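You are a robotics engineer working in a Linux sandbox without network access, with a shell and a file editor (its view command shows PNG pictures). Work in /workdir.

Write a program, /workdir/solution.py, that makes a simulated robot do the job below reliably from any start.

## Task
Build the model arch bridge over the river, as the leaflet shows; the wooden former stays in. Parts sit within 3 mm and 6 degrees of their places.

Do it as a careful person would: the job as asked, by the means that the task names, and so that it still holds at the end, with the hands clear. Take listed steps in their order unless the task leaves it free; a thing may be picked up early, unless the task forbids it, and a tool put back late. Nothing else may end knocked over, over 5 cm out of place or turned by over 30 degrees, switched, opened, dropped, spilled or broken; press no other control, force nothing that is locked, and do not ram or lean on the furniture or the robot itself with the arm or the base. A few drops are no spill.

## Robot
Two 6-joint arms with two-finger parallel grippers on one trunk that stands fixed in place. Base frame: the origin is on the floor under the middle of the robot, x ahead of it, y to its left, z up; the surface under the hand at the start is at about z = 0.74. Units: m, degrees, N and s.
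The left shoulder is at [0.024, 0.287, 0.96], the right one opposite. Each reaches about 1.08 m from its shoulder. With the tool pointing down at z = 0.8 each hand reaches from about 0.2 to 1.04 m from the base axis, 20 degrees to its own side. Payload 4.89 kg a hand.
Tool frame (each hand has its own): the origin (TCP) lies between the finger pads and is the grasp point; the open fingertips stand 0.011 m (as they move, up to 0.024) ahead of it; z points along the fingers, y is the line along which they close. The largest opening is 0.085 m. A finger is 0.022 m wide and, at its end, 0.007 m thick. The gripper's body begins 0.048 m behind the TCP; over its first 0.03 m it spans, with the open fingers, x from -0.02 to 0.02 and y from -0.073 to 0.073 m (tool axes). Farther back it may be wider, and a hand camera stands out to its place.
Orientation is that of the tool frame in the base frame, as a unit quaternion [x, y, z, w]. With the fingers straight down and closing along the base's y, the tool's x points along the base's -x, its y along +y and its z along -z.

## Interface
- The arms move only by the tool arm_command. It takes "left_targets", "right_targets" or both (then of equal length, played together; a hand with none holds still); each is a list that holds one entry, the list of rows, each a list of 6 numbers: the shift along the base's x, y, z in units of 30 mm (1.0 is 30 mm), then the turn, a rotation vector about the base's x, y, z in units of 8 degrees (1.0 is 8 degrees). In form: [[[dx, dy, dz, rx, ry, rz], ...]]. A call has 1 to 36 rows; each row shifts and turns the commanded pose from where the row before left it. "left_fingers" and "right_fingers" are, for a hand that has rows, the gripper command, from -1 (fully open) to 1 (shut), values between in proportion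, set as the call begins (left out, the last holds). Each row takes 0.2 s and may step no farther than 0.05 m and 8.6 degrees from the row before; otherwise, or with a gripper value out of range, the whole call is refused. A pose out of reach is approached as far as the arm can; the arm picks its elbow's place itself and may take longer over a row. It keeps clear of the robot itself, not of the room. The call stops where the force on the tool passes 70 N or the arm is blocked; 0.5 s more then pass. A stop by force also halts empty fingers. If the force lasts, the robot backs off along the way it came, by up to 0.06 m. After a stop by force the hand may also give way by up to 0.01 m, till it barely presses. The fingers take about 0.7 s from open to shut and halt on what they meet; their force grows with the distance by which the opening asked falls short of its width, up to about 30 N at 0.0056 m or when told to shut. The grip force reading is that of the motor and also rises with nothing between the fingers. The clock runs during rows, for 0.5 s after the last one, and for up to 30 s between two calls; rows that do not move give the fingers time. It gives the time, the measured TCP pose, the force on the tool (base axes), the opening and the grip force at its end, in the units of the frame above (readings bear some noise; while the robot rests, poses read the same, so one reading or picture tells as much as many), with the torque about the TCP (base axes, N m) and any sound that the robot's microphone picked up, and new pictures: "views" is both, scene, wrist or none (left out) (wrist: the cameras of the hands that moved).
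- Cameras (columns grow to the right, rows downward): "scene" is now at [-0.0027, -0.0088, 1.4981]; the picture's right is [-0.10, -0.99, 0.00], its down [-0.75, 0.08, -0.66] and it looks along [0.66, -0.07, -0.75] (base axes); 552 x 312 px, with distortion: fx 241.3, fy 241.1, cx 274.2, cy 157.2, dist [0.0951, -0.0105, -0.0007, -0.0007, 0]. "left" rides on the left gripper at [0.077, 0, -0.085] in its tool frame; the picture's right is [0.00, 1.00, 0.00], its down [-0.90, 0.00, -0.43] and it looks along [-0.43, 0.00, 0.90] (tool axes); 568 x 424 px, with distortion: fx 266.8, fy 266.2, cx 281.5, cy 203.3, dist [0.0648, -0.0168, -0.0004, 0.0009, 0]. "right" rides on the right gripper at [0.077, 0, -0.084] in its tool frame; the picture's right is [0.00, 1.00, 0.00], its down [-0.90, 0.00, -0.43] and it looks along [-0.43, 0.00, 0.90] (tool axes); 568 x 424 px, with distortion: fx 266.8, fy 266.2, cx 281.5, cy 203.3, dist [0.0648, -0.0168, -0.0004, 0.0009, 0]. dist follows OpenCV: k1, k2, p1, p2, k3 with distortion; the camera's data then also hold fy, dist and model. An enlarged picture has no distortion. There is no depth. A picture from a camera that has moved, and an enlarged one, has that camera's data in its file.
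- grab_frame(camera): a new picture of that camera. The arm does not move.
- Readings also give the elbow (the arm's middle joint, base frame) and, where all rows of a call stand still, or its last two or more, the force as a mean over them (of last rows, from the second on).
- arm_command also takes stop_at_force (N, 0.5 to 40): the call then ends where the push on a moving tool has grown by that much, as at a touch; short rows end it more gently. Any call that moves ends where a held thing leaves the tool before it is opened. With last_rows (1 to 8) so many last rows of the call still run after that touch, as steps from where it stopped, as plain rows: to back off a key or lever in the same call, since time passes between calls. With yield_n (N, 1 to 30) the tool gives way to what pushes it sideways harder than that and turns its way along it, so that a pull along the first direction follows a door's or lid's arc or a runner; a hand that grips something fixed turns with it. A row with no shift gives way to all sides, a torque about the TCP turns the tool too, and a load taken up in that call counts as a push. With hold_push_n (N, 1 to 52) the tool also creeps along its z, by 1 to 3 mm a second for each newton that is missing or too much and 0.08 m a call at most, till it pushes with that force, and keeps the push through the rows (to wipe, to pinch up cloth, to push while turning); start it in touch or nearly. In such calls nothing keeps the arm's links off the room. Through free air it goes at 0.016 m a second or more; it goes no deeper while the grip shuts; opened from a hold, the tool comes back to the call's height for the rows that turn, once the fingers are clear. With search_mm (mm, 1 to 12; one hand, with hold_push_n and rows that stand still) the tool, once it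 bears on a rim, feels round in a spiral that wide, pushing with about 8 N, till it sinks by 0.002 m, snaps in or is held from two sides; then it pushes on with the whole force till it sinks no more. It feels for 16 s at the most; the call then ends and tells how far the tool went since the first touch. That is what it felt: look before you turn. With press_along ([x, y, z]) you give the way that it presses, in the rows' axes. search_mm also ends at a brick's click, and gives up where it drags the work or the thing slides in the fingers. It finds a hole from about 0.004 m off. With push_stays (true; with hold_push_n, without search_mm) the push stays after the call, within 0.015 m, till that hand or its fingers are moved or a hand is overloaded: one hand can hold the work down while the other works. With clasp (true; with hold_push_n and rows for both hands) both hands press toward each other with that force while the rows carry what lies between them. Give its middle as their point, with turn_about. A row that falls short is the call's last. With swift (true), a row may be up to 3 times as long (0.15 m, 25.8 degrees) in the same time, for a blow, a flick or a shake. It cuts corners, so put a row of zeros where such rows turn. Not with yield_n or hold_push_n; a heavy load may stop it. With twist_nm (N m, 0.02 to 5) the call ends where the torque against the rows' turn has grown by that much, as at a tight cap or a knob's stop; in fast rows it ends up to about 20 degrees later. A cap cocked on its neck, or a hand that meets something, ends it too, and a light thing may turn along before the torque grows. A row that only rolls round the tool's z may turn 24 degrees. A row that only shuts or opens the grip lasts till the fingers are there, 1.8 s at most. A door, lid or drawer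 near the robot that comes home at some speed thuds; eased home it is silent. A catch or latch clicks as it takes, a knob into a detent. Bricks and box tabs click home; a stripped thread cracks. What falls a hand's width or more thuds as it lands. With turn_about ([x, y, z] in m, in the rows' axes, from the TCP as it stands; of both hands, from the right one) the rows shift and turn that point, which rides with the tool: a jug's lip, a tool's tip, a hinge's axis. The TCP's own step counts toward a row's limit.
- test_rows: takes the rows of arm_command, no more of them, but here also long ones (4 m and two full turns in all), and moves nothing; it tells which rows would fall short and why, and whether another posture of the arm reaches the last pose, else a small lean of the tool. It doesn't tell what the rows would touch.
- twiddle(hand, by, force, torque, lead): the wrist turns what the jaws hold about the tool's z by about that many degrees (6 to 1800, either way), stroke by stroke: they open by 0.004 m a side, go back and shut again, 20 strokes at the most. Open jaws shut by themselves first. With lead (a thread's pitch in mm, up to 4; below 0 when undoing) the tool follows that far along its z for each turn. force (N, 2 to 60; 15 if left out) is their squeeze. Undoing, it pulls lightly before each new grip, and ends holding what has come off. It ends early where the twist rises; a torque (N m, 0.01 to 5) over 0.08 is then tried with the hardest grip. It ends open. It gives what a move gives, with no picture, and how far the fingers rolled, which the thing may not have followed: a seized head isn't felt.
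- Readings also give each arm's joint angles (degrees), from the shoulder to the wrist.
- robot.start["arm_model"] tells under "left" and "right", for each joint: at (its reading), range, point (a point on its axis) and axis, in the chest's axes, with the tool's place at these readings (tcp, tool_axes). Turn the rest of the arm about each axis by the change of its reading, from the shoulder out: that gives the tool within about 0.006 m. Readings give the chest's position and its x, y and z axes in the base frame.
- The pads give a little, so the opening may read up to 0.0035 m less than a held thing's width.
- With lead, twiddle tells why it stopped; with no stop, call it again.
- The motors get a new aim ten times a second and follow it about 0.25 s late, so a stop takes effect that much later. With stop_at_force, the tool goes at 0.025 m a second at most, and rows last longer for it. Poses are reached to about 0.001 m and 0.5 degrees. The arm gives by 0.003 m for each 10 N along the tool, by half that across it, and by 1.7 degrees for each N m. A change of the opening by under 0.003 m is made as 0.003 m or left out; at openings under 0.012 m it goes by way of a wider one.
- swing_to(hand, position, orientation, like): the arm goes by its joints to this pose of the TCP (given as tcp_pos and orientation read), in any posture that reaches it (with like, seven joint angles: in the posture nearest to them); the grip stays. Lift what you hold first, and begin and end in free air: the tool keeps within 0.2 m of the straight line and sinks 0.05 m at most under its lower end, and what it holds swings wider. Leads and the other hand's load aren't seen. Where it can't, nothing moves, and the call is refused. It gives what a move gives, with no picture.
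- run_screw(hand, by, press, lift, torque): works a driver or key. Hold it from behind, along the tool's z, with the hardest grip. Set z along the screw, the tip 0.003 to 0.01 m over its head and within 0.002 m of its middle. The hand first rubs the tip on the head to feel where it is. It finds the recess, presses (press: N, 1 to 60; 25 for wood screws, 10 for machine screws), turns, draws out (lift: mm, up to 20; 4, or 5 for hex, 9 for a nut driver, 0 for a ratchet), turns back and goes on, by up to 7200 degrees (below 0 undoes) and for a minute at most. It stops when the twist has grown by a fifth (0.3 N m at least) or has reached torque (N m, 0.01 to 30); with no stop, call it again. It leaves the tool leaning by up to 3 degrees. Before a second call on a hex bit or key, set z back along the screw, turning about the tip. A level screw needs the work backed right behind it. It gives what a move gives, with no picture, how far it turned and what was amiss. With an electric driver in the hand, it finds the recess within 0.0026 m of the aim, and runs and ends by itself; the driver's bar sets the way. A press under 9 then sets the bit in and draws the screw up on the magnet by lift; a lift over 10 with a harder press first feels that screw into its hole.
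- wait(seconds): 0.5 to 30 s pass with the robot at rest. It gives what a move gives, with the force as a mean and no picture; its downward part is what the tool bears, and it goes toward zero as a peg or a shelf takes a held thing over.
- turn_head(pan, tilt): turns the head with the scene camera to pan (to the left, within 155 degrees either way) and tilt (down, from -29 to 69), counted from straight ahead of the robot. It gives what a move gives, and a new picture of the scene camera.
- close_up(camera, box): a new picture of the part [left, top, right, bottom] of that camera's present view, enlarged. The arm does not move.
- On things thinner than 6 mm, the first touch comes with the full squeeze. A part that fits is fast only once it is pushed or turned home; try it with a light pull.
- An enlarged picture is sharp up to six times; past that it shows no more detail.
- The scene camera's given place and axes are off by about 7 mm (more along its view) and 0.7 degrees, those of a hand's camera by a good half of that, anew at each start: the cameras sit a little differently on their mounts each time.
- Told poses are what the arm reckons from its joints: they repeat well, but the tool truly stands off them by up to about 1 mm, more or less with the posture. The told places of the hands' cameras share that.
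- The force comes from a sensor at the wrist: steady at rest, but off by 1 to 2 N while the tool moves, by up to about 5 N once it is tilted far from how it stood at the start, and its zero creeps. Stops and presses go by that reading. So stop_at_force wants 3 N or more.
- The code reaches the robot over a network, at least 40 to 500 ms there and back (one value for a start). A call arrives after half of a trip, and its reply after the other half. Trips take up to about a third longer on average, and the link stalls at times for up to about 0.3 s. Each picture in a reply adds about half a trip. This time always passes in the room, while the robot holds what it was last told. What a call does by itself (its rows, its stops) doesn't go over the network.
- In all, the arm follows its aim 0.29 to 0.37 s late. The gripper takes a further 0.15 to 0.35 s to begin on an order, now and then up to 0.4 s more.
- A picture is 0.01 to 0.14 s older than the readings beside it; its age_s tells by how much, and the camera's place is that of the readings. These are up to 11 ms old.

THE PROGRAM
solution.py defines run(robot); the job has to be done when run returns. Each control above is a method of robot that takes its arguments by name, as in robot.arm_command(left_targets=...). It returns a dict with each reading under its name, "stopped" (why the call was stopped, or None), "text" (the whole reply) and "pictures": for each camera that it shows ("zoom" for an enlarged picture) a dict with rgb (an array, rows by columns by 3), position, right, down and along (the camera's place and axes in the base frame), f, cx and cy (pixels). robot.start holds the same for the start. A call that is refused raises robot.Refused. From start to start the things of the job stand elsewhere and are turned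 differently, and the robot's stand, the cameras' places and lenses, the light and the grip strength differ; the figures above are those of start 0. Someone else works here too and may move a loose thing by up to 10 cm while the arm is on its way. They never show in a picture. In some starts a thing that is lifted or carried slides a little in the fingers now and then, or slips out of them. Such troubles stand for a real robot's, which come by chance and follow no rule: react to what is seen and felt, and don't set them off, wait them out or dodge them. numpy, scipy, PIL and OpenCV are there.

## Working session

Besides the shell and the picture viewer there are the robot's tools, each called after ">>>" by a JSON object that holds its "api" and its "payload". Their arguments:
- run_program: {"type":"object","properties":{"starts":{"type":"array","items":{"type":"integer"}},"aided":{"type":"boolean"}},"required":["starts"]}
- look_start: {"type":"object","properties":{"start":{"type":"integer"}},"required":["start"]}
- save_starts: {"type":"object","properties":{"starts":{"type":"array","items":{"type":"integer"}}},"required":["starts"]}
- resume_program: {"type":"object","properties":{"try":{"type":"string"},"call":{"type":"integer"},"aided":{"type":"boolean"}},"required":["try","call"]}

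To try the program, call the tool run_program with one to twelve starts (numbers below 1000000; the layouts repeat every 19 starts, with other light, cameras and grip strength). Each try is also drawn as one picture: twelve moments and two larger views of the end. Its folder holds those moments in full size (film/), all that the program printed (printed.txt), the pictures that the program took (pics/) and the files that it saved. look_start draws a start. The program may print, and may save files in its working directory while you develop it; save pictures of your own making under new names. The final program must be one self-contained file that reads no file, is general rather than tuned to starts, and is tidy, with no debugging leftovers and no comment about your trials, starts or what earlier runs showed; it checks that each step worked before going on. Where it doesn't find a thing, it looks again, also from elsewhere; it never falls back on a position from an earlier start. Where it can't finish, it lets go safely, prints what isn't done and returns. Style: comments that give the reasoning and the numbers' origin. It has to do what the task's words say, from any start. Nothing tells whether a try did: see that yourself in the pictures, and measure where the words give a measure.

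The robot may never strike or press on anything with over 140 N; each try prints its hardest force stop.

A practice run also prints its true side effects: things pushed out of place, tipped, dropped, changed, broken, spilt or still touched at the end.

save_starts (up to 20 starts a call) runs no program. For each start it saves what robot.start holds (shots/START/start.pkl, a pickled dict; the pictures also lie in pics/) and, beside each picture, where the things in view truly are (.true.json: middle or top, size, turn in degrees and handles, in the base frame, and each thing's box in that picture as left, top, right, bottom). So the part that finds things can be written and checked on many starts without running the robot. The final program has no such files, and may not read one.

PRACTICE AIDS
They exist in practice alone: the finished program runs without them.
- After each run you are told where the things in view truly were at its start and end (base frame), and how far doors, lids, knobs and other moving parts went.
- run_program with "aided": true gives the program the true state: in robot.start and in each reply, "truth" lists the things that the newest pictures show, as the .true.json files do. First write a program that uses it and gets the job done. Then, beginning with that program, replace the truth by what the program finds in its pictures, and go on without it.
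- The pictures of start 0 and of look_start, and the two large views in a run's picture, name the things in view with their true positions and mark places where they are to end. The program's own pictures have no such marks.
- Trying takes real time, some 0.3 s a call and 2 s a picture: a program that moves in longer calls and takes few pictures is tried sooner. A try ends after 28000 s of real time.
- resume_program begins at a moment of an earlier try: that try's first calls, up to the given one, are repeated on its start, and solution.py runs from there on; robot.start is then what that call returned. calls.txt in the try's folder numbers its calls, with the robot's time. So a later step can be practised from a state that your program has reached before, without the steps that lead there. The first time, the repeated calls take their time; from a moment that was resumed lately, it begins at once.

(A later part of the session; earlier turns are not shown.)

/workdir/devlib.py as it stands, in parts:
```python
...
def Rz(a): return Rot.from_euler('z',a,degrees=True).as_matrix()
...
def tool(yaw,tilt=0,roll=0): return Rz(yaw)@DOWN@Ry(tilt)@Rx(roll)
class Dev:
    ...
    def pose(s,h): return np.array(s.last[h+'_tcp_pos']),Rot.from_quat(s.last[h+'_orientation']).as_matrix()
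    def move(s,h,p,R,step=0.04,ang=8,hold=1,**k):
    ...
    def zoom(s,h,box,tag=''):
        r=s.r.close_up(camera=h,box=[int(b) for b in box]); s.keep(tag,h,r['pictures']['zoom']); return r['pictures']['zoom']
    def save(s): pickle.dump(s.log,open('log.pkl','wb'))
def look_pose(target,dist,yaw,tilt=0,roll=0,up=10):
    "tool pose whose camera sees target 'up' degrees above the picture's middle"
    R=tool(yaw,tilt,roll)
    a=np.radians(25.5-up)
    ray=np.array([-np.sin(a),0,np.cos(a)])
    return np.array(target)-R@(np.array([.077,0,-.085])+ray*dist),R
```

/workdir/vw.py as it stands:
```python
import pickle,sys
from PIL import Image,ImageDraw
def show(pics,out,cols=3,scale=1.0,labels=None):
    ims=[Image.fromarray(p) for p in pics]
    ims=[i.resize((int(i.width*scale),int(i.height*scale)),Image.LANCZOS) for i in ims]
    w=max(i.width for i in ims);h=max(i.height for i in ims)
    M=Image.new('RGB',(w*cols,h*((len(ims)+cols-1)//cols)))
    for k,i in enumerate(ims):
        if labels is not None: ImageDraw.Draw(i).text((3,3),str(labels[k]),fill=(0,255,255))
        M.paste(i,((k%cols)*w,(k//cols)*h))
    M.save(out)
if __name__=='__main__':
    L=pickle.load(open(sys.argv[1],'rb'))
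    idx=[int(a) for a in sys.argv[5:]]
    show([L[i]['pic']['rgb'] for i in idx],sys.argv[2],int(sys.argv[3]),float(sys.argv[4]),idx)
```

View /workdir/v/a.png

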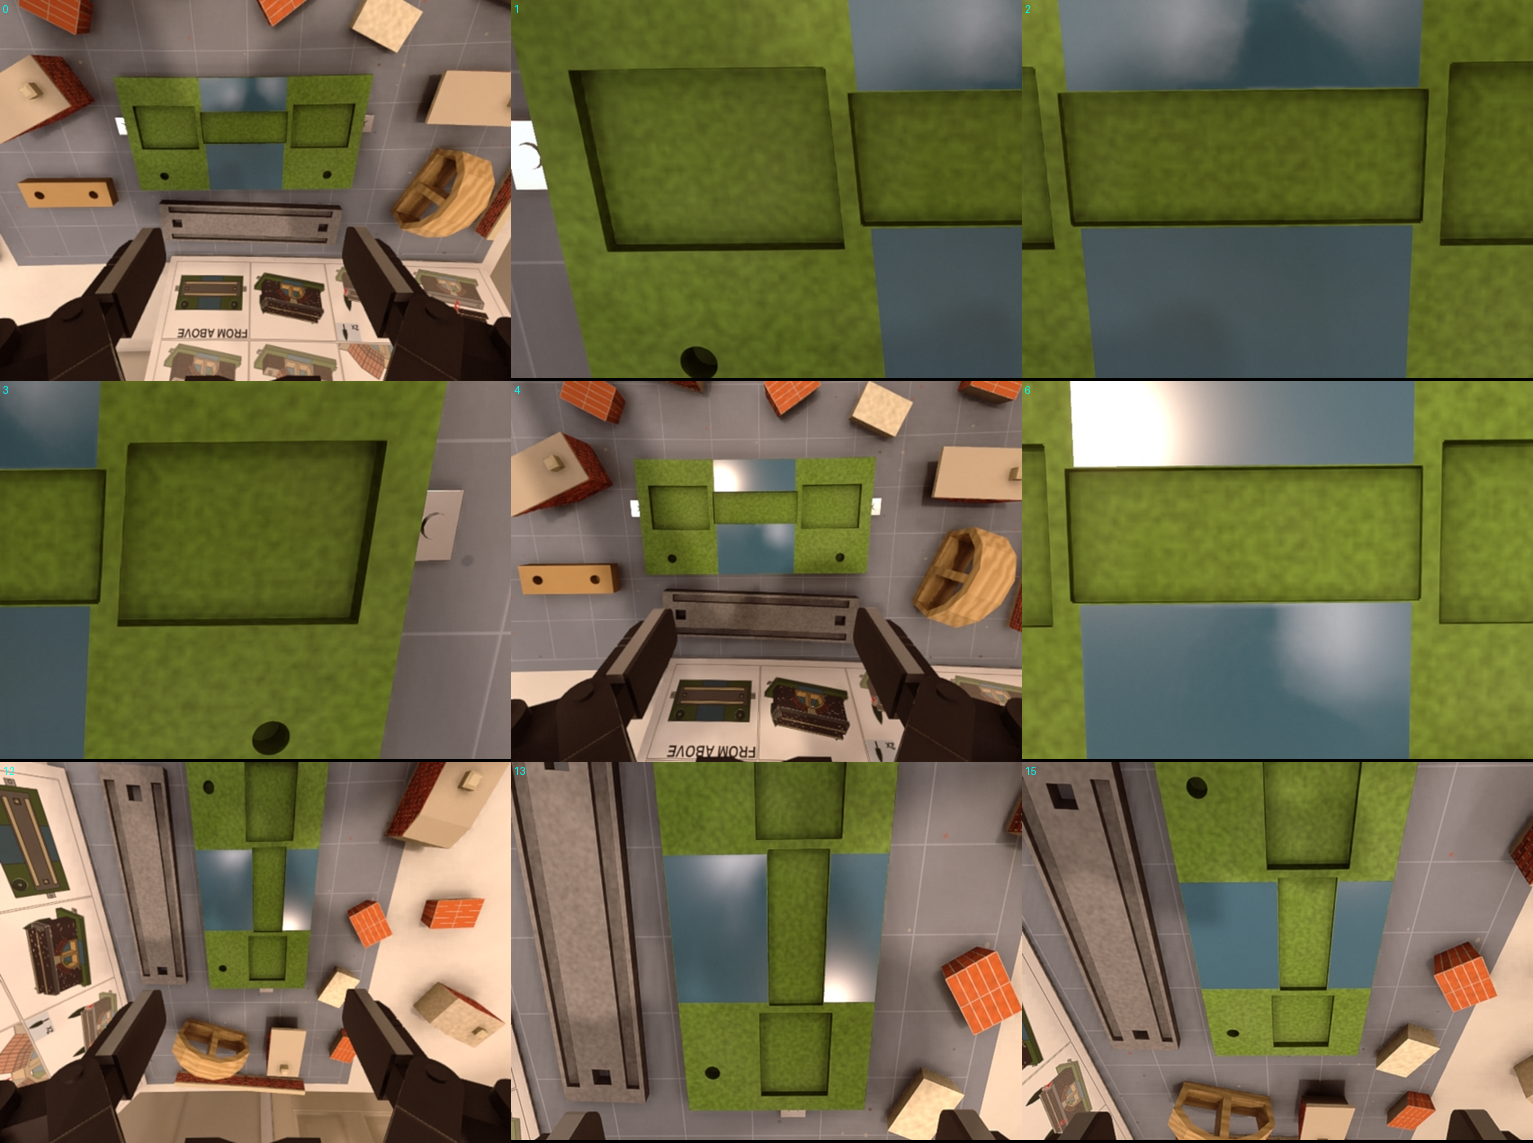

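```bash
cd /workdir; python3 - <<'EOF'
import pickle,numpy as np
from scipy.spatial.transform import Rotation as Rot
for s in range(19):
    S=pickle.load(open(f'shots/{s}/start.pkl','rb'))
    o=[]
    for h in ['left','right']:
        R=Rot.from_quat(S[h+'_orientation']).as_matrix();p=S['pictures'][h]
        o.append((R.T@(p['position']-S[h+'_tcp_pos'])*1000).round(1))
    p=S['pictures']['left'];q=S['pictures']['right'];c=S['pictures']['scene']
    print(s,*o,p['f'],q['f'],p['rgb'].shape,c['f'],c['rgb'].shape,c['position'].round(2),np.round(S['left_tcp_pos'],2),np.round(S['right_tcp_pos'],2),S['chest position'])
EOF
cat > kin.py <<'EOF'
import numpy as np
from scipy.spatial.transform import Rotation as Rot
import pickle
S=pickle.load(open('shots/0/start.pkl','rb'))
for h in ['left','right']:
    m=S['arm_model'][h]
    # zero pose
    P=np.array(m['point']);A=np.array(m['axis']);q=np.array(m['at']);t=np.array(m['tcp']);T=np.array(m['tool_axes']).T
    for i in range(7):
        if i==2: continue
        R=Rot.from_rotvec(-A[i]*q[i],degrees=True).as_matrix()
        for j in range(i+1,7): P[j]=P[i]+R@(P[j]-P[i]);A[j]=R@A[j]
        t=P[i]+R@(t-P[i]);T=R@T
    print(h);print(np.c_[P,A].round(4));print(t.round(4));print(T.round(3))
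EOF
python3 kin.py
```

```text
0 [ 75.2  -0.5 -84.7] [ 78.3   0.6 -84.2] 266.8 266.8 (424, 568, 3) 241.3 (312, 552, 3) [-0.   -0.01  1.5 ] [0.54 0.15 0.98] [ 0.64 -0.44  1.08] [0.0001, 0.0002, 0.9599]
1 [ 75.9  -0.4 -84.5] [ 77.6   0.6 -84.3] 266.8 266.8 (424, 568, 3) 200.8 (312, 552, 3) [-0.   -0.01  1.5 ] [0.69 0.16 0.98] [ 0.64 -0.43  1.06] [0.0, 0.0002, 0.9602]
2 [ 76.7  -1.3 -84.6] [ 76.9   1.2 -84.4] 266.8 266.8 (424, 568, 3) 179.6 (312, 552, 3) [-0.    0.01  1.5 ] [0.69 0.36 1.06] [ 0.53 -0.18  1.07] [0.0001, 0.0002, 0.96]
3 [ 77.9  -0.6 -84.8] [ 75.4   0.3 -84.3] 266.8 266.8 (424, 568, 3) 182.6 (312, 552, 3) [-0.   -0.01  1.5 ] [0.57 0.19 1.01] [ 0.69 -0.33  1.  ] [-0.0001, 0.0, 0.9601]
4 [ 78.4   0.1 -84.4] [ 75.1  -0.2 -84.3] 266.8 266.8 (424, 568, 3) 197.9 (312, 552, 3) [ 0.  -0.   1.5] [0.55 0.1  1.07] [ 0.51 -0.31  0.99] [-0.0001, -0.0001, 0.9599]
5 [ 78.    0.7 -84.4] [ 75.9  -0.9 -84.5] 266.8 266.8 (424, 568, 3) 238.3 (312, 552, 3) [0.   0.03 1.51] [0.71 0.29 1.01] [ 0.59 -0.25  1.09] [-0.0001, -0.0001, 0.96]
6 [ 76.6   1.1 -84.7] [ 77.3  -1.3 -84.6] 266.8 266.8 (424, 568, 3) 253.5 (312, 552, 3) [-0.    0.01  1.5 ] [0.71 0.28 1.  ] [ 0.66 -0.26  1.02] [-0.0, 0.0, 0.96]
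7 [ 77.3   1.4 -84.4] [ 76.4  -1.3 -83.9] 266.8 266.8 (424, 568, 3) 190.5 (312, 552, 3) [-0.   0.   1.5] [0.64 0.22 1.02] [ 0.63 -0.34  1.06] [-0.0001, -0.0, 0.96]
8 [ 77.2   1.1 -84.6] [ 76.4  -1.5 -84.4] 266.8 266.8 (424, 568, 3) 184.4 (312, 552, 3) [-0.   0.   1.5] [0.52 0.22 1.07] [ 0.62 -0.23  1.06] [-0.0, 0.0, 0.9598]
9 [ 77.7   0.6 -84.5] [ 76.1  -0.4 -84.6] 266.8 266.8 (424, 568, 3) 223.7 (312, 552, 3) [-0.    0.01  1.5 ] [0.55 0.13 1.08] [ 0.58 -0.34  1.04] [-0.0, -0.0001, 0.9601]
10 [ 78.    0.6 -84.4] [ 75.8  -0.7 -84.6] 266.8 266.8 (424, 568, 3) 222.9 (312, 552, 3) [-0.  -0.   1.5] [0.61 0.17 1.04] [ 0.5  -0.25  1.06] [-0.0001, -0.0002, 0.96]
11 [ 76.    0.6 -84.5] [ 78.   -0.2 -84.4] 266.8 266.8 (424, 568, 3) 252.1 (312, 552, 3) [-0.   -0.01  1.5 ] [0.54 0.13 1.06] [ 0.59 -0.43  0.99] [0.0, 0.0, 0.9598]
12 [ 76.7  -1.2 -84.6] [ 77.2   1.1 -84.5] 266.8 266.8 (424, 568, 3) 224.9 (312, 552, 3) [0.   0.01 1.5 ] [0.61 0.21 1.03] [ 0.6  -0.22  1.05] [0.0, -0.0001, 0.9598]
13 [ 75.9   1.2 -84.7] [ 77.9  -1.  -84.3] 266.8 266.8 (424, 568, 3) 201.3 (312, 552, 3) [-0.   -0.02  1.5 ] [0.63 0.18 1.06] [ 0.51 -0.31  1.  ] [-0.0001, -0.0, 0.9599]
14 [ 76.7   1.2 -85.1] [ 77.   -1.3 -84.3] 266.8 266.8 (424, 568, 3) 208.4 (312, 552, 3) [-0.   -0.02  1.5 ] [0.55 0.09 0.98] [ 0.55 -0.43  1.04] [-0.0001, -0.0001, 0.9601]
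15 [ 77.5   0.7 -84.5] [ 76.2  -1.1 -84.4] 266.8 266.8 (424, 568, 3) 200.2 (312, 552, 3) [-0.   0.   1.5] [0.59 0.28 1.08] [ 0.58 -0.32  0.99] [0.0, -0.0001, 0.96]
16 [ 77.4  -0.9 -84.7] [ 76.2   0.9 -84.3] 266.8 266.8 (424, 568, 3) 216.1 (312, 552, 3) [-0.  -0.   1.5] [0.55 0.12 1.06] [ 0.55 -0.42  1.07] [0.0, 0.0001, 0.9599]
17 [ 77.3   1.  -83.8] [ 78.   -0.7 -84.3] 266.8 266.8 (424, 568, 3) 215.2 (312, 552, 3) [-0.   0.   1.5] [0.61 0.35 0.98] [ 0.67 -0.29  1.08] [-0.0, -0.0002, 0.9601]
18 [ 76.5  -1.3 -84.6] [ 77.    1.5 -84.2] 266.8 266.8 (424, 568, 3) 238.0 (312, 552, 3) [-0.    0.02  1.5 ] [0.59 0.22 0.99] [ 0.61 -0.22  0.98] [-0.0001, -0.0001, 0.9599]
left
[[ 6.000e-02  4.200e-01  0.000e+00  0.000e+00  0.000e+00 -1.000e+00]
 [ 6.000e-02  2.820e-01  0.000e+00  1.000e-04  1.000e+00  0.000e+00]
 [ 6.000e-02  2.820e-01  0.000e+00  0.000e+00  0.000e+00  0.000e+00]
 [ 6.000e-02  4.130e-01  4.250e-01  1.000e-04  1.000e+00  0.000e+00]
 [ 6.000e-02  4.130e-01  8.170e-01 -1.000e-04 -1.000e+00 -0.000e+00]
 [ 6.000e-02  2.860e-01  8.170e-01  1.000e+00 -1.000e-04  1.000e-04]
 [ 1.600e-01  1.859e-01  8.170e-01  1.000e-04  1.000e+00  0.000e+00]]
[0.16   0.0439 0.817 ]
[[-1. -0. -0.]
 [ 0.  0. -1.]
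 [ 0. -1. -0.]]
right
[[ 6.000e-02 -4.200e-01  0.000e+00  0.000e+00  0.000e+00  1.000e+00]
 [ 6.000e-02 -2.820e-01  0.000e+00 -1.000e-04  1.000e+00  0.000e+00]
 [ 6.000e-02 -2.820e-01  0.000e+00  0.000e+00  0.000e+00  0.000e+00]
 [ 6.000e-02 -4.130e-01  4.250e-01 -1.000e-04  1.000e+00  0.000e+00]
 [ 6.010e-02 -4.130e-01  8.170e-01  1.000e-04 -1.000e+00 -0.000e+00]
 [ 6.010e-02 -2.860e-01  8.170e-01 -1.000e+00 -1.000e-04  0.000e+00]
 [ 1.600e-01 -1.860e-01  8.169e-01 -1.000e-04  1.000e+00 -0.000e+00]]
[ 0.16   -0.0439  0.8169]
[[-1. -0. -0.]
 [-0.  0.  1.]
 [-0.  1. -0.]]
```

```bash
cd /workdir; cat >> devlib.py <<'EOF'
def ik(h,p,R):
    s=1 if h=='left' else -1
    z=R[:,2]; W=np.array(p)-0.242*z-[0.06,s*0.42,0.96]
    rr=np.hypot(W[0],W[1])
    r=np.sqrt(max(rr*rr-0.134**2,1e-6)); phi=np.arctan2(W[1],W[0])+s*np.arctan2(0.134,r)
    u=np.array([np.cos(phi),np.sin(phi),0]);v=np.array([-u[1],u[0],0])
    a=np.cross(z,v);a/=np.linalg.norm(a)
    return np.hypot(r-0.1*a@u,W[2]-0.1*a[2])
def project(pic,X):
    X=np.atleast_2d(X)-pic['position']
    z=X@pic['along'];x=X@pic['right']/z;y=X@pic['down']/z
    if 'dist' in pic:
        k1,k2,p1,p2,k3=pic['dist'];r2=x*x+y*y;g=1+k1*r2+k2*r2*r2+k3*r2**3
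        x,y=x*g+2*p1*x*y+p2*(r2+2*x*x),y*g+p1*(r2+2*y*y)+2*p2*x*y
    return np.c_[pic['f']*x+pic['cx'],pic.get('fy',pic['f'])*y+pic['cy']]
def cam_at(d,h):
    p,R=d.pose(h);c=dict(d.r.start['pictures'][h])
    c.update(position=p+R@[.077,0,-.0845],right=R@[0,1,0],down=R@[-.9026,0,-.4305],along=R@[-.4305,0,.9026]);return c
def box_of(c,X,r):
    u=project(c,X)[0];k=r*c['f']/np.linalg.norm(np.array(X)-c['position'])
    return [max(0,u[0]-k*1.34),max(0,u[1]-k),min(568,u[0]+k*1.34),min(424,u[1]+k)]
EOF
cat > body.py <<'EOF'
JOBS=[('abut',[0.473,0.123,0.765],.05,[(0,20,.25),(62,-35,.32),(-28,-30,.32),(-118,-35,.32)]),
('seg',[0.511,-0.005,0.749],.035,[(0,20,.25),(0,-30,.33),(92,-35,.36),(-88,-35,.36)]),
('key',[0.617,0.092,0.749],.035,[(65,15,.25),(65,-35,.36),(-25,-30,.33)]),
('span',[0.678,-0.23,0.763],.06,[(25,20,.25),(25,-45,.4),(-65,-35,.33),(115,-35,.33)]),
('tree',[0.571,-0.252,0.791],.06,[(0,-45,.4),(70,-35,.33)]),
('para',[0.789,-0.354,0.751],.1,[(79,20,.27),(-101,-30,.33),(-11,-30,.36),(79,-30,.33)]),
('deck',[0.83,-0.026,0.746],.1,[(0,0,.28),(87,10,.26),(0,-25,.33)]),
('form',[0.78,0.179,0.77],.065,[(70,-40,.36),(70,-10,.3),(20,-30,.33),(-20,-35,.36)])]
def run(robot):
    d=Dev(robot)
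    d.move('left',[0.45,0.55,1.05],tool(0))
    h='right'
    for tag,X,r,views in JOBS:
        for yaw,tilt,dist in views:
            p,R=look_pose(X,dist,yaw,tilt)
            if p[2]<0.87 or ik(h,p,R)>.81: print('skip',tag,yaw);continue
            d.move(h,p,R,hold=2)
            d.zoom(h,box_of(cam_at(d,h),X,r),tag)
            if tag in('deck','para') and tilt>=0:
                e=Rz(-93 if tag=='deck' else -11)@[.09,0,0]
                for s in (1,-1): d.zoom(h,box_of(cam_at(d,h),X+s*e,.04),tag)
    d.save()
EOF
cat devlib.py body.py > solution.py; python3 - <<'EOF'
from solution import *
for tag,X,r,views in JOBS:
    for yaw,tilt,dist in views:
        p,R=look_pose(X,dist,yaw,tilt);print(tag,yaw,tilt,p.round(3),ik('right',p,R).round(3))
EOF
```

```text
abut 0 20 [0.536 0.123 0.908] 0.702
abut 62 -35 [0.41  0.004 0.943] 0.332
abut -28 -30 [0.368 0.179 0.954] 0.608
abut -118 -35 [0.536 0.242 0.943] 0.893
seg 0 20 [ 0.574 -0.005  0.892] 0.648
seg 0 -30 [ 0.385 -0.005  0.945] 0.384
seg 92 -35 [ 0.517 -0.171  0.953] 0.406
seg -88 -35 [0.505 0.161 0.953] 0.781
key 65 15 [0.638 0.137 0.897] 0.779
key 65 -35 [ 0.547 -0.058  0.953] 0.407
key -25 -30 [0.503 0.145 0.945] 0.616
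span 25 20 [ 0.735 -0.203  0.906] 0.716
span 25 -45 [ 0.466 -0.329  0.954] 0.171
span -65 -35 [ 0.618 -0.101  0.947] 0.588
span 115 -35 [ 0.738 -0.359  0.947] 0.676
tree 0 -45 [ 0.337 -0.252  0.982] 0.145
tree 70 -35 [ 0.522 -0.386  0.975] 0.381
para 79 20 [ 0.801 -0.291  0.914] 0.702
para -101 -30 [ 0.813 -0.23   0.947] 0.759
para -11 -30 [ 0.644 -0.326  0.968] 0.41
para 79 -30 [ 0.765 -0.478  0.947] 0.629
deck 0 0 [ 0.832 -0.026  0.931] 0.786
deck 87 10 [0.832 0.01  0.908] 0.82
deck 0 -25 [ 0.721 -0.026  0.952] 0.604
form 70 -40 [0.717 0.007 0.958] 0.579
form 70 -10 [0.767 0.143 0.97 ] 0.794
form 20 -30 [0.661 0.136 0.966] 0.631
form -20 -35 [0.624 0.236 0.974] 0.742
```

```bash
cd /workdir; sed -i 's/(25,-45,.4)/(25,-35,.33)/; s/(0,-45,.4)/(-70,-40,.38)/; s/(87,10,.26)/(87,0,.26)/' body.py; cat devlib.py body.py > solution.py
```

```text
(no output)
```

>>> {"api": "run_program", "payload": {"starts": [0]}}

```text
start 0: the program ran to its end; ended at 99 s after 61 calls; force stops 0; side effects: none; picture: runs/005_start0/film.png
truly, at the start (base frame, m): brick abutment middle [0.473, 0.123, 0.765], turned 152.0 degrees; curved brick spandrel middle [0.68, 0.181, 0.763], turned 87.0 degrees; brick abutment middle [0.565, -0.105, 0.765], turned -105.0 degrees; curved brick spandrel middle [0.678, -0.23, 0.763], turned 115.0 degrees; wooden arch former middle [0.78, 0.179, 0.77], turned -20.0 degrees; brick arch segment middle [0.594, 0.007, 0.749], turned 33.0 degrees; brick arch segment middle [0.601, -0.184, 0.749], turned 153.0 degrees; brick arch segment middle [0.511, -0.005, 0.749], turned -88.0 degrees; brick arch segment middle [0.592, 0.194, 0.749], turned 162.0 degrees; keystone middle [0.617, 0.092, 0.749], turned -25.0 degrees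; road deck middle [0.83, -0.026, 0.746], turned -93.0 degrees; parapet wall middle [0.744, 0.27, 0.751], turned -6.0 degrees; parapet wall middle [0.789, -0.354, 0.751], turned -11.0 degrees; model poplar tree middle [0.89, -0.173, 0.791], turned 177.0 degrees; model poplar tree middle [0.571, -0.252, 0.791], turned 131.0 degrees; plastered partition middle [0.611, -0.433, 0.79], turned -90.0 degrees
truly, at the end (base frame, m): brick abutment middle [0.473, 0.123, 0.765], turned 152.0 degrees; curved brick spandrel middle [0.68, 0.181, 0.763], turned 87.0 degrees; brick abutment middle [0.565, -0.105, 0.765], turned -105.0 degrees; curved brick spandrel middle [0.678, -0.23, 0.763], turned 115.0 degrees; wooden arch former middle [0.78, 0.179, 0.77], turned -20.0 degrees; brick arch segment middle [0.594, 0.007, 0.749], turned 33.0 degrees; brick arch segment middle [0.601, -0.184, 0.749], turned 153.0 degrees; brick arch segment middle [0.511, -0.005, 0.749], turned -88.0 degrees; brick arch segment middle [0.592, 0.194, 0.749], turned 162.0 degrees; keystone middle [0.617, 0.092, 0.749], turned -25.0 degrees; road deck middle [0.83, -0.026, 0.746], turned -93.0 degrees; parapet wall middle [0.744, 0.27, 0.751], turned -6.0 degrees; parapet wall middle [0.789, -0.354, 0.751], turned -11.0 degrees; model poplar tree middle [0.89, -0.173, 0.791], turned 177.0 degrees; bridge leaflet middle [0.986, 0.072, 0.873], turned -92.0 degrees
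6  0.9474] err mm [-0.55  0.37  0.16] deg [-0.36 -0.17 -0.31] None 51.4 [30.3, 29.2, 0.0, 88.0, 113.3, 125.2, 96.9] [0.8, -1.2, -0.8] 0.0853
move right [ 0.7384 -0.3594  0.9474] err mm [-4.9650e+01  1.0503e+02 -4.0000e-02] deg [-1.000e-01 -6.000e-02  7.475e+01] None 55.1 [4.1, 46.0, 0.0, 51.7, 62.9, 93.3, 175.4] [-0.7, 0.6, -0.2] 0.0853
move right [ 0.5028 -0.0645  0.9906] err mm [-0.25  0.39 -0.12] deg [-0.27  0.09  0.15] None 59.0 [40.1, 22.6, 0.0, 89.7, 96.1, 127.2, 115.4] [1.2, -1.2, -0.7] 0.0853
move right [ 0.5222 -0.3862  0.9754] err mm [0.54 0.1  0.46] deg [-0.14  0.11 -0.04] None 63.9 [-31.3, -4.6, 0.0, 124.5, 112.0, 55.9, -103.7] [0.7, -0.3, -0.3] 0.0853
move right [ 0.8013 -0.2907  0.914 ] err mm [-0.2   0.42  0.14] deg [ 0.02 -0.1   0.14] None 66.8 [5.7, 44.5, 0.0, 61.9, 100.6, 109.1, -72.4] [-0.2, -0.6, -0.6] 0.0853
move right [ 0.8131 -0.2301  0.9472] err mm [ -4.58 -23.07 -13.59] deg [ -5.87 -28.92 -63.23] None 71.0 [9.6, 52.5, 0.0, 44.0, 81.5, 113.1, -175.4] [-0.4, -0.2, -0.4] 0.0853
move right [ 0.6441 -0.3258  0.9682] err mm [163.07  72.44 -34.52] deg [  21.25  -32.13 -150.61] None 72.2 [9.7, 52.3, 0.0, 44.3, 81.6, 113.1, -175.3] [-0.1, -0.4, -0.2] 0.0853
move right [ 0.7649 -0.4779  0.9472] err mm [0.28 0.07 0.81] deg [-0.19  0.04  0.25] None 76.5 [-25.4, 32.7, 0.0, 79.0, 103.4, 61.3, -106.7] [0.5, 0.3, 0.2] 0.0853
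move right [ 0.8322 -0.026   0.9308] err mm [ 0.63 -0.7   0.18] deg [ 0.11 -0.11  0.23] None 80.2 [18.1, 58.9, 0.0, 32.1, 91.1, 89.9, 17.9] [0.0, 0.2, 0.0] 0.0853
move right [ 0.8304 -0.0185  0.9115] err mm [ 0.31 -0.41 -0.44] deg [-0.24  0.25 -0.24] None 84.0 [18.7, 60.0, 0.0, 32.9, 92.6, 90.1, -68.0] [0.2, -0.2, 0.1] 0.0853
move right [ 0.7214 -0.026   0.9524] err mm [ 0.11 -0.3  -0.54] deg [-0.22 -0.07 -0.05] None 88.1 [23.9, 33.2, 0.0, 84.8, 141.1, 100.1, 21.9] [1.1, -0.8, -0.3] 0.0853
move right [0.7174 0.007  0.9583] err mm [-0.19  0.12  0.01] deg [ 0.1   0.15 -0.22] None 91.2 [13.3, 33.2, 0.0, 89.8, 147.8, 57.5, -49.1] [0.6, -0.9, 0.2] 0.0853
move right [0.7668 0.1428 0.9704] err mm [-0.31 -0.16 -0.64] deg [-0.03  0.03  0.06] None 93.4 [28.2, 59.6, 0.0, 27.5, 94.5, 83.4, -41.4] [0.4, -0.6, 0.1] 0.0853
move right [0.6614 0.1358 0.9662] err mm [-0.12 -0.74  1.01] deg [ 0.04 -0.24  0.02] None 96.1 [35.6, 37.0, 0.0, 79.1, 145.3, 97.9, 13.5] [1.2, -0.8, -0.3] 0.0853
move right [0.6241 0.2358 0.9735] err mm [ 0.05  0.94 -0.03] deg [0.17 0.12 0.01] None 98.6 [49.0, 51.8, 0.0, 49.1, 115.1, 122.2, 65.0] [1.0, -1.3, -0.9] 0.0853
```

```bash
cd /workdir; python3 -c "
import pickle
print([(i,e['tag']) for i,e in enumerate(pickle.load(open('runs/005_start0/log.pkl','rb')))])"; python3 vw.py runs/005_start0/log.pkl v/a.png 4 0.68 0 1 2 3 4 5 6 7 8 9 10 11 12 14 15 16
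```

```text
[(0, 'abut'), (1, 'abut'), (2, 'abut'), (3, 'seg'), (4, 'seg'), (5, 'seg'), (6, 'seg'), (7, 'key'), (8, 'key'), (9, 'key'), (10, 'span'), (11, 'span'), (12, 'span'), (13, 'span'), (14, 'tree'), (15, 'tree'), (16, 'para'), (17, 'para'), (18, 'para'), (19, 'para'), (20, 'para'), (21, 'para'), (22, 'deck'), (23, 'deck'), (24, 'deck'), (25, 'deck'), (26, 'deck'), (27, 'deck'), (28, 'deck'), (29, 'form'), (30, 'form'), (31, 'form'), (32, 'form')]
```

View /workdir/v/a.png

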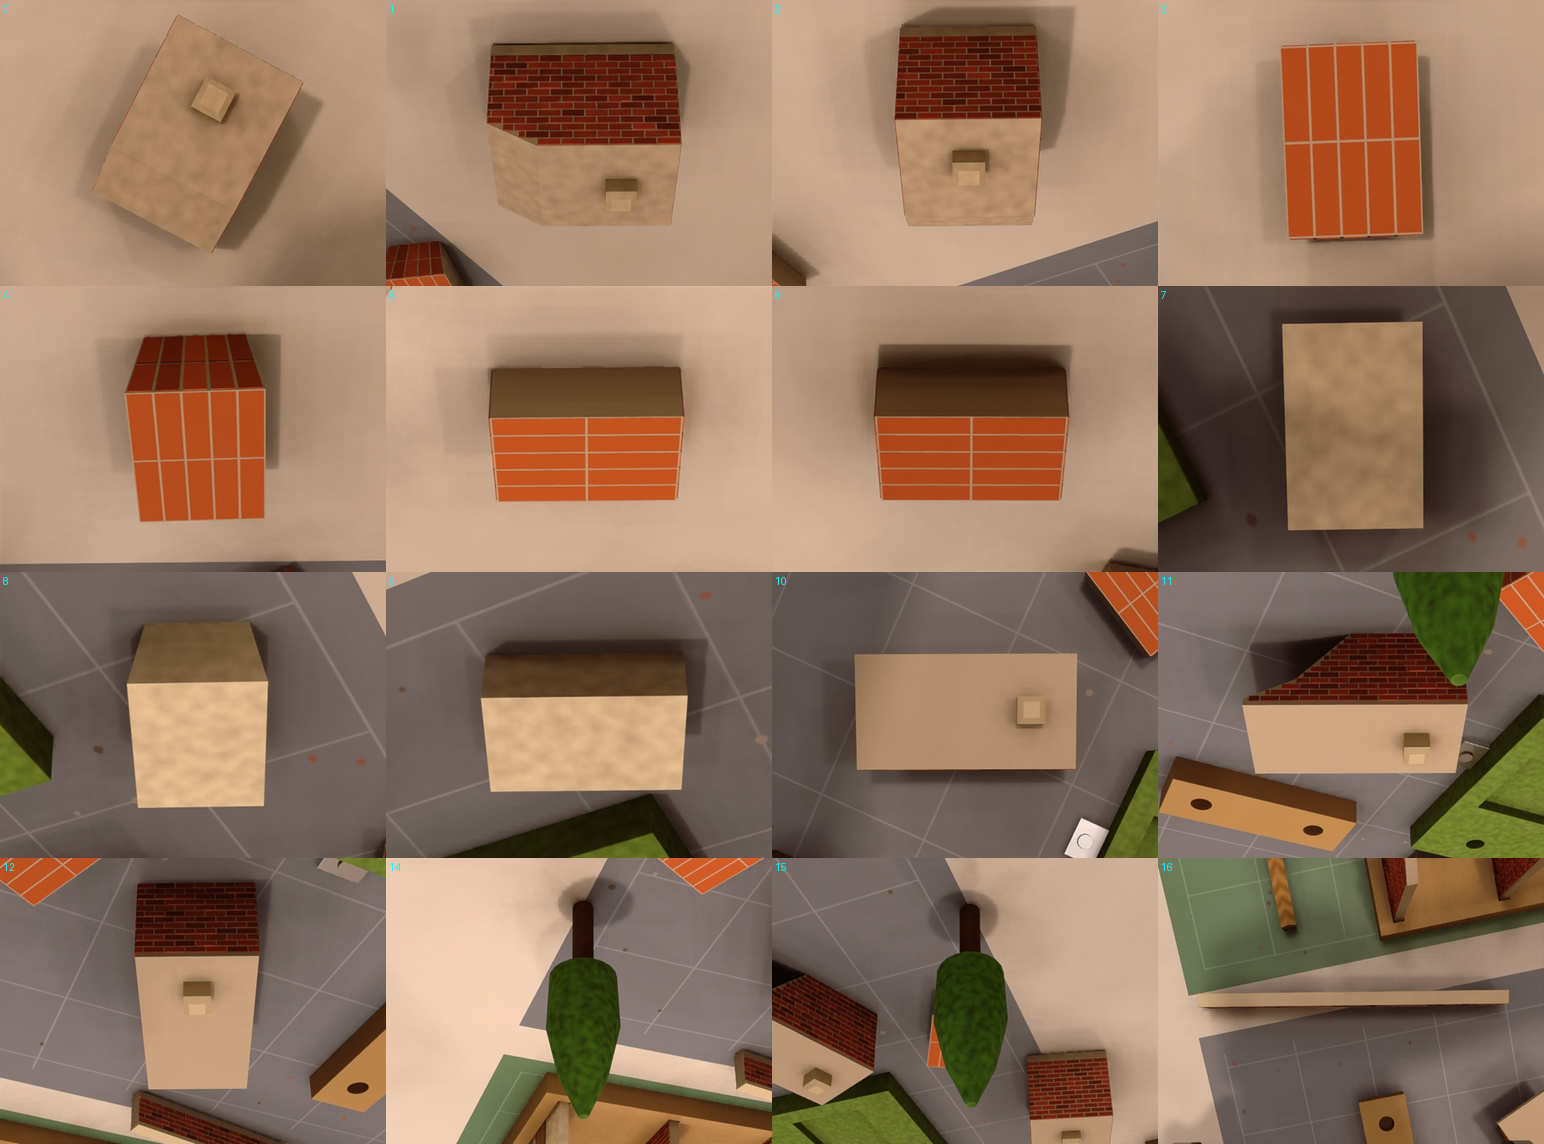

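```bash
cd /workdir; python3 vw.py runs/005_start0/log.pkl v/a.png 3 0.9 17 18 21 23 24 26 29 30 32
```

```text
(no output)
```

View /workdir/v/a.png

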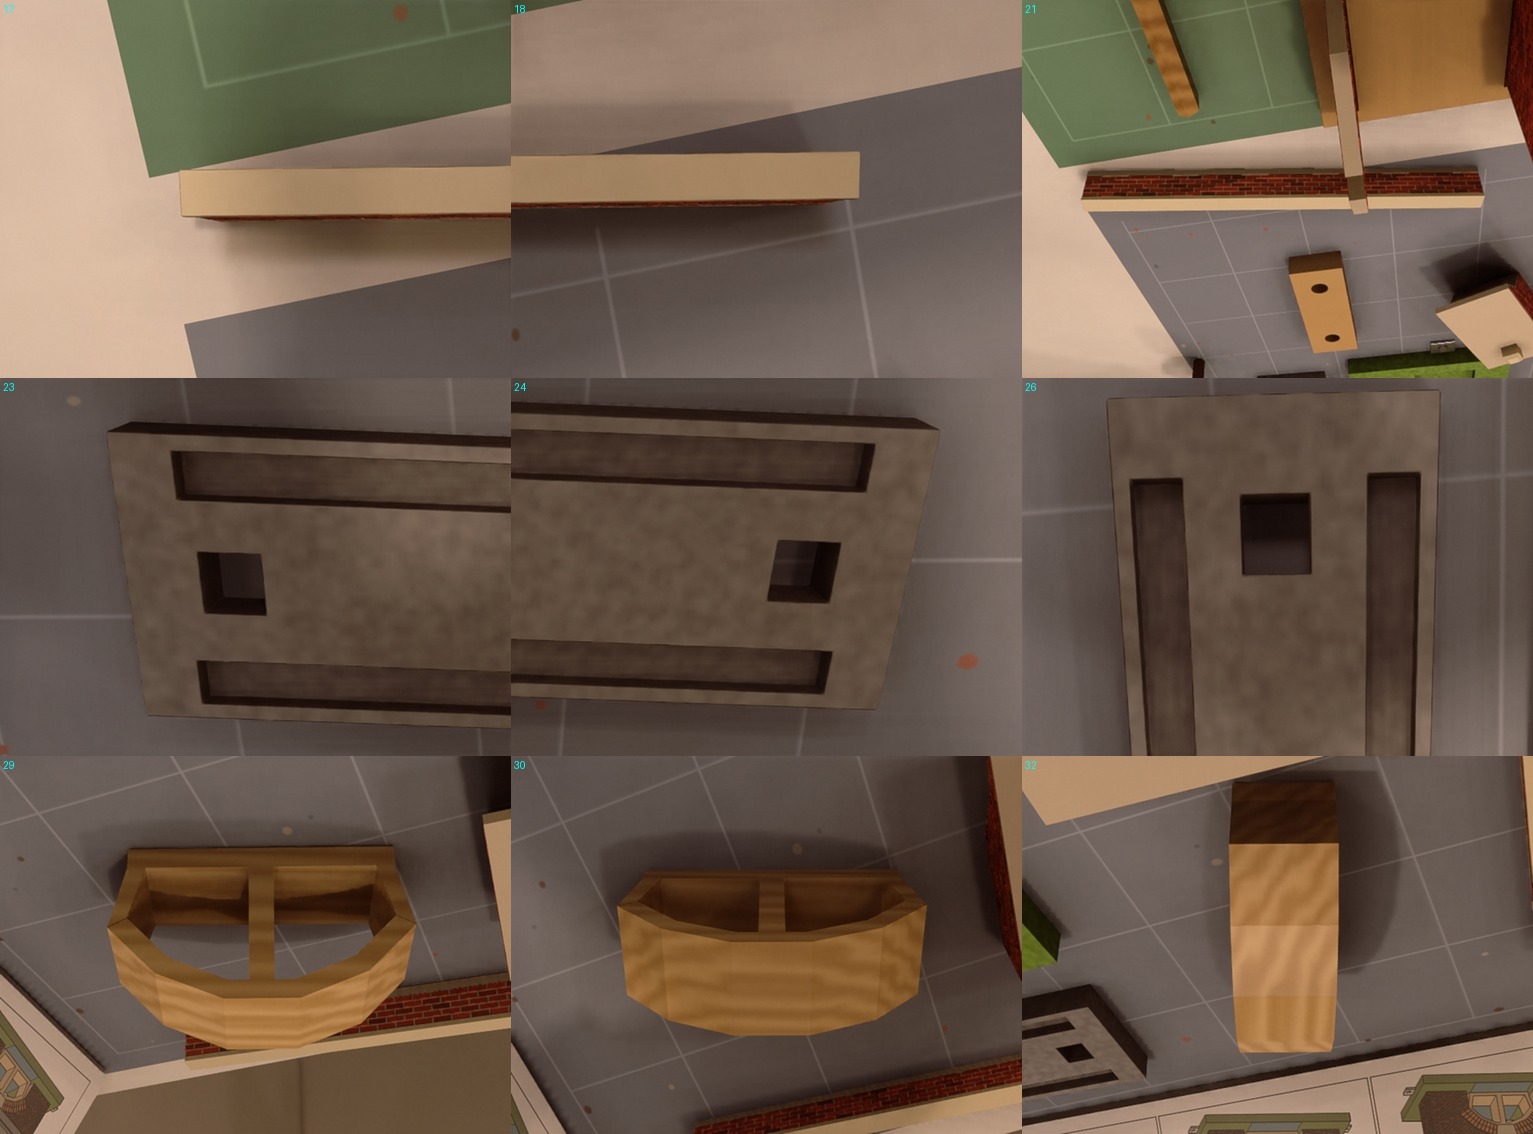

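```bash
cd /workdir; cat > meas.py <<'EOF'
import numpy as np, pickle, cv2
from scipy.spatial import ConvexHull
from scipy.optimize import least_squares
from scipy.ndimage import map_coordinates
from devlib import *
from vw import show
def backproj(pic,uv,z):
    uv=np.atleast_2d(uv).astype(float)
    K=np.array([[pic['f'],0,pic['cx']],[0,pic.get('fy',pic['f']),pic['cy']],[0,0,1]])
    n=cv2.undistortPoints(uv[:,None],K,pic.get('dist',np.zeros(5)))[:,0]
    d=n[:,:1]*pic['right']+n[:,1:]*pic['down']+pic['along']
    return pic['position']+d*((z-pic['position'][2])/d[:,2:])
def corr(pic,x,y=None):
    "x: mount error in camera axes (mm,deg); y: extra world error"
    C=np.c_[pic['right'],pic['down'],pic['along']];u,_,vt=np.linalg.svd(C);C=u@vt
    q=dict(pic);q['position']=pic['position']+C@x[:3]/1000
    C=C@Rot.from_rotvec(x[3:6],degrees=True).as_matrix()
    if y is not None:
        q['position']=q['position']+y[:3]/1000;C=Rot.from_rotvec(y[3:6],degrees=True).as_matrix()@C
    q['right'],q['down'],q['along']=C.T
    if len(x)>6:
        q['f']=pic['f']*(1+x[6]/100)
        if 'fy' in pic:q['fy']=pic['fy']*(1+x[6]/100)
    return q
def loop(P): P=np.array(P,float);return [(P[i],P[(i+1)%len(P)]) for i in range(len(P))]
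def rect(x0,x1,y0,y1,z): return [(x0,y0,z),(x1,y0,z),(x1,y1,z),(x0,y1,z)]
def prism(prof,w):
    a=[(x,-w/2,z) for x,z in prof];b=[(x,w/2,z) for x,z in prof]
    return loop(a)+loop(b)+[(np.array(p),np.array(q)) for p,q in zip(a,b)],np.array(a+b)
def frustum(a,b): return loop(a)+loop(b)+[(np.array(p),np.array(q)) for p,q in zip(a,b)],np.array(list(a)+list(b))
def hidden(X,c,solids,eps=.3):
    h=np.zeros(len(X),bool)
    for V in solids:
        E=ConvexHull(V).equations;a=X@E[:,:3].T+E[:,3]+eps;b=(c-X)@E[:,:3].T
        with np.errstate(divide='ignore',invalid='ignore'): t=-a/b
        lo=np.where(b<0,t,0).max(1);hi=np.where(b>0,t,1).min(1)
        h|=(np.maximum(lo,0)<np.minimum(hi,1))
    return h
def samples(edges,counts):
    P=[];T=[]
    for (a,b),n in zip(edges,counts):
        t=(np.arange(n)+.5)/n*.9+.05;P.append(a+t[:,None]*(b-a));T.append(np.tile((b-a)/np.linalg.norm(b-a),(n,1)))
    return np.vstack(P),np.vstack(T)
def measure(pic,X,T,rng,w=2):
    u=project(pic,X);t=project(pic,X+T*1e-3)-u;t/=np.linalg.norm(t,axis=1)[:,None];n=np.c_[-t[:,1],t[:,0]]
    s=np.arange(-rng-w-1,rng+w+1.01,.5);im=pic['rgb'].astype(np.float32)
    pr=0
    for k in (-2,-1,0,1,2):
        g=(u[:,None]+n[:,None]*s[None,:,None]+k*t[:,None]).astype(np.float32)
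        pr=pr+cv2.remap(im,g[...,0],g[...,1],cv2.INTER_LINEAR,borderMode=cv2.BORDER_REPLICATE)/5
    pr=np.log(pr+25)
    from scipy.ndimage import gaussian_filter1d
    g=np.linalg.norm(gaussian_filter1d(pr,w,axis=1,order=1),axis=2)
    gw=g*np.exp(-.5*(s/rng)**2);gw[:,np.abs(s)>rng]=0
    gw[:,1:-1]*=(g[:,1:-1]>=g[:,2:])&(g[:,1:-1]>=g[:,:-2])
    i=np.clip(gw.argmax(1),1,len(s)-2);r=np.arange(len(i));a,b,c=g[r,i-1],g[r,i],g[r,i+1]
    d=s[i]+.5*np.clip(.5*(a-c)/(a-2*b+c-1e-9),-1,1)
    H,W=im.shape[:2]
    ok=(u[:,0]>4)&(u[:,0]<W-4)&(u[:,1]>4)&(u[:,1]<H-4)&(gw[r,i]>.008)
    return u+n*d[:,None],n,ok
def world(P,q): return (P@Rz(q['yaw']).T+[q['x'],q['y'],q['z']])/1000
def fit(model,q,free,pics,cal,freecal=False,ranges=(3,2,1,.7,.7),perview=.0,step=2.5,verbose=True):
    q=dict(q);cal=np.array(cal,float);counts=[max(2,int(np.linalg.norm(b-a)/step)) for a,b in model(q)[0]]
    pv=np.zeros((len(pics),6))
    for rg in ranges:
        E,S=model(q);P,T=samples(E,counts);M=[]
        for k,pic in enumerate(pics):
            c=corr(pic,cal,pv[k]);X=world(P,q);cl=(c['position']*1000-[q['x'],q['y'],q['z']])@Rz(q['yaw'])
            sc=c['f']/np.linalg.norm(cl)
            u,n,ok=measure(c,X,T@Rz(q['yaw']).T,max(1.5,rg*sc));ok&=~hidden(P,cl,S);M.append((u,n,ok,sc))
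        def un(v):
            qq=dict(q);qq.update(zip(free,v));v=v[len(free):];c=cal
            if freecal:c=v[:len(cal)];v=v[len(cal):]
            return qq,c,(v.reshape(-1,6) if perview else pv)
        def res(v):
            qq,c,w=un(v);X=world(samples(model(qq)[0],counts)[0],qq);R=[]
            for k,(pic,(u,n,ok,sc)) in enumerate(zip(pics,M)):
                r=((project(corr(pic,c,w[k]),X[ok])-u[ok])*n[ok]).sum(1)/sc
                s0=max(.12,rg/5);R.append(np.sign(r)*np.sqrt(np.log1p((r/s0)**2))*s0)
            if perview:R.append((w*[1,1,1,8,8,8]).ravel()*perview)
            return np.concatenate(R)
        v=np.r_[[q[k] for k in free],cal if freecal else [],pv.ravel() if perview else []]
        o=least_squares(res,v,max_nfev=12,x_scale='jac');q,cal,pv=un(o.x)
    if verbose:print({k:round(float(q[k]),2) for k in free},'cal',cal.round(2),'rms',np.std(o.fun).round(3))
    return q,cal,pv
def draw(model,q,pic,cal,pv=None,k=2):
    c=corr(pic,cal,pv);E,S=model(q);P,T=samples(E,[max(2,int(np.linalg.norm(b-a)/1.5)) for a,b in E])
    cl=(c['position']*1000-[q['x'],q['y'],q['z']])@Rz(q['yaw']);u=project(c,world(P[~hidden(P,cl,S)],q))
    im=cv2.resize(pic['rgb'],None,fx=k,fy=k,interpolation=cv2.INTER_CUBIC)
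    for a in u:
        if np.abs(a).max()<3000: cv2.circle(im,tuple(np.round((a+.5)*k-.5).astype(int)),1,(0,255,255),-1)
    return im
EOF
python3 - <<'EOF'
from meas import *
L=pickle.load(open('runs/004_start0/log.pkl','rb'))
p=L[4]['pic']
pts=np.array([(635,459),(875,457),(868,573),(644,574),(649,486),(709,486),(710,528),(652,529),(713,492),(797,492),(797,523),(714,523),(801,485),(861,484),(858,527),(801,528),(672,558),(840,557)],float)
pts=(pts-[511,381])/.9
print((backproj(p,pts,.752)*1000).round(1))
EOF
```

```text
[[ 655.9 -152.   752. ]
 [ 653.9   93.7  752. ]
 [ 775.8   97.3  752. ]
 [ 777.  -155.   752. ]
 [ 682.  -140.7  752. ]
 [ 681.3  -78.1  752. ]
 [ 725.2  -79.1  752. ]
 [ 726.7 -141.8  752. ]
 [ 687.3  -74.2  752. ]
 [ 687.3   15.3  752. ]
 [ 719.7   16.3  752. ]
 [ 719.8  -74.5  752. ]
 [ 680.2   19.3  752. ]
 [ 679.9   82.   752. ]
 [ 724.4   82.5  752. ]
 [ 725.2   20.8  752. ]
 [ 758.7 -122.8  752. ]
 [ 757.5   65.2  752. ]]
```

```bash
cd /workdir; cat > m1.py <<'EOF'
from meas import *
L=pickle.load(open('runs/004_start0/log.pkl','rb'))
def base(q):
    h=q['h'];E,V=frustum(rect(-q['L'],q['L'],q['y0'],q['y1'],0),rect(-q['L'],q['L'],q['y0'],q['y1'],h))
    for s in (1,-1):
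        E+=loop(rect(s*q['a0'],s*q['a1'],-q['aw'],q['aw'],h))
        E+=loop([(s*q['hx']+q['hr']*np.cos(a),q['hy']+q['hr']*np.sin(a),h) for a in np.arange(16)*np.pi/8])
        E+=[(np.array([s*q['rv'],q['y0'],h]),np.array([s*q['rv'],-q['fw'],h])),(np.array([s*q['rv'],q['y1'],h]),np.array([s*q['rv'],q['fw'],h]))]
    E+=loop(rect(-q['fl'],q['fl'],-q['fw'],q['fw'],h))
    return E,[V]
q=dict(x=703.3,y=-29,z=740,yaw=90,h=12,L=124.5,y0=-73,y1=48.5,a0=49.5,a1=112,aw=22.2,hx=94,hy=-55,hr=4.7,fl=45.2,fw=16.3,rv=44)
pics=[e['pic'] for i,e in enumerate(L) if i not in (24,25)]
cal=np.zeros(6)
q,cal,_=fit(base,q,['x','y','yaw'],pics,cal,True,ranges=(8,6,4,3,2))
free=[k for k in q]
q,cal,_=fit(base,q,free,pics,cal,True,ranges=(2,1.5,1,.7))
q2,cal2,pv=fit(base,q,free,pics,np.r_[cal,0],True,ranges=(1,.7),perview=.5)
print(pv.round(2))
pickle.dump((q,cal),open('cal0.pkl','wb'))
show([draw(base,q,L[i]['pic'],cal) for i in (1,3,13,15)],'v/a.png',2,.66)
EOF
time python3 m1.py
```

```text
{'x': 703.63, 'y': -29.86, 'yaw': 90.1} cal [ 1.05  0.11  0.23  0.08 -0.38  0.29] rms 0.411
{'x': 704.04, 'y': -29.67, 'z': 740.35, 'yaw': 90.01, 'h': 13.0, 'L': 121.78, 'y0': -71.76, 'y1': 47.86, 'a0': 49.16, 'a1': 110.33, 'aw': 22.63, 'hx': 92.09, 'hy': -53.97, 'hr': 4.64, 'fl': 44.61, 'fw': 16.6, 'rv': 42.36} cal [ 0.8   0.32  4.11  0.15 -0.36  0.39] rms 0.151
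{'x': 704.06, 'y': -29.68, 'z': 740.41, 'yaw': 89.91, 'h': 13.03, 'L': 121.96, 'y0': -71.95, 'y1': 47.87, 'a0': 49.28, 'a1': 110.48, 'aw': 22.64, 'hx': 92.2, 'hy': -54.11, 'hr': 4.64, 'fl': 44.73, 'fw': 16.65, 'rv': 42.48} cal [ 1.11  0.13  4.8   0.09 -0.43  0.47 -0.46] rms 0.134
[[-0.26  0.29  0.33 -0.03 -0.04 -0.02]
 [ 0.01 -0.51 -0.38  0.04 -0.01  0.03]
 [-0.21 -0.1   0.61 -0.01 -0.    0.01]
 [ 0.1   0.23 -0.75 -0.04  0.01 -0.01]
 [ 0.14  0.46  0.02 -0.06 -0.   -0.05]
 [-0.13 -0.43 -0.45  0.03  0.02  0.01]
 [-0.12 -0.03  0.68 -0.01  0.    0.  ]
 [-0.14  0.28 -0.69 -0.04  0.03 -0.03]
 [ 0.11  0.13  0.62  0.03  0.04 -0.02]
 [ 0.17  0.07  0.29 -0.01  0.04 -0.02]
 [-0.1   0.31  0.42 -0.05 -0.02  0.  ]
 [ 0.25 -0.14  0.27 -0.01  0.03 -0.  ]
 [ 0.15 -0.13  0.3   0.03  0.    0.01]
 [ 0.12 -0.11  0.11  0.   -0.03  0.  ]
 [ 0.23  0.03  0.09  0.01  0.06 -0.03]
 [ 0.04 -0.18 -0.26  0.02 -0.03 -0.02]
 [-0.38  0.48  0.16 -0.01 -0.02 -0.02]
 [-0.23  0.29 -0.39 -0.03 -0.03  0.01]
 [-0.07  0.14 -0.18 -0.05 -0.05 -0.01]
 [ 0.08  0.08 -0.06 -0.03  0.02  0.  ]
 [ 0.18 -0.03  0.07 -0.01 -0.01  0.03]
 [ 0.01  0.11 -0.13 -0.01 -0.01  0.01]
 [-0.05 -0.38  0.14  0.04 -0.03  0.04]
 [-0.16 -0.21 -0.2   0.03  0.    0.04]
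 [ 0.26 -0.4  -0.24  0.11 -0.02  0.04]
 [ 0.05 -0.25 -0.4   0.06 -0.02  0.02]]
real	0m31.243s
user	0m45.323s
sys	0m0.360s
```

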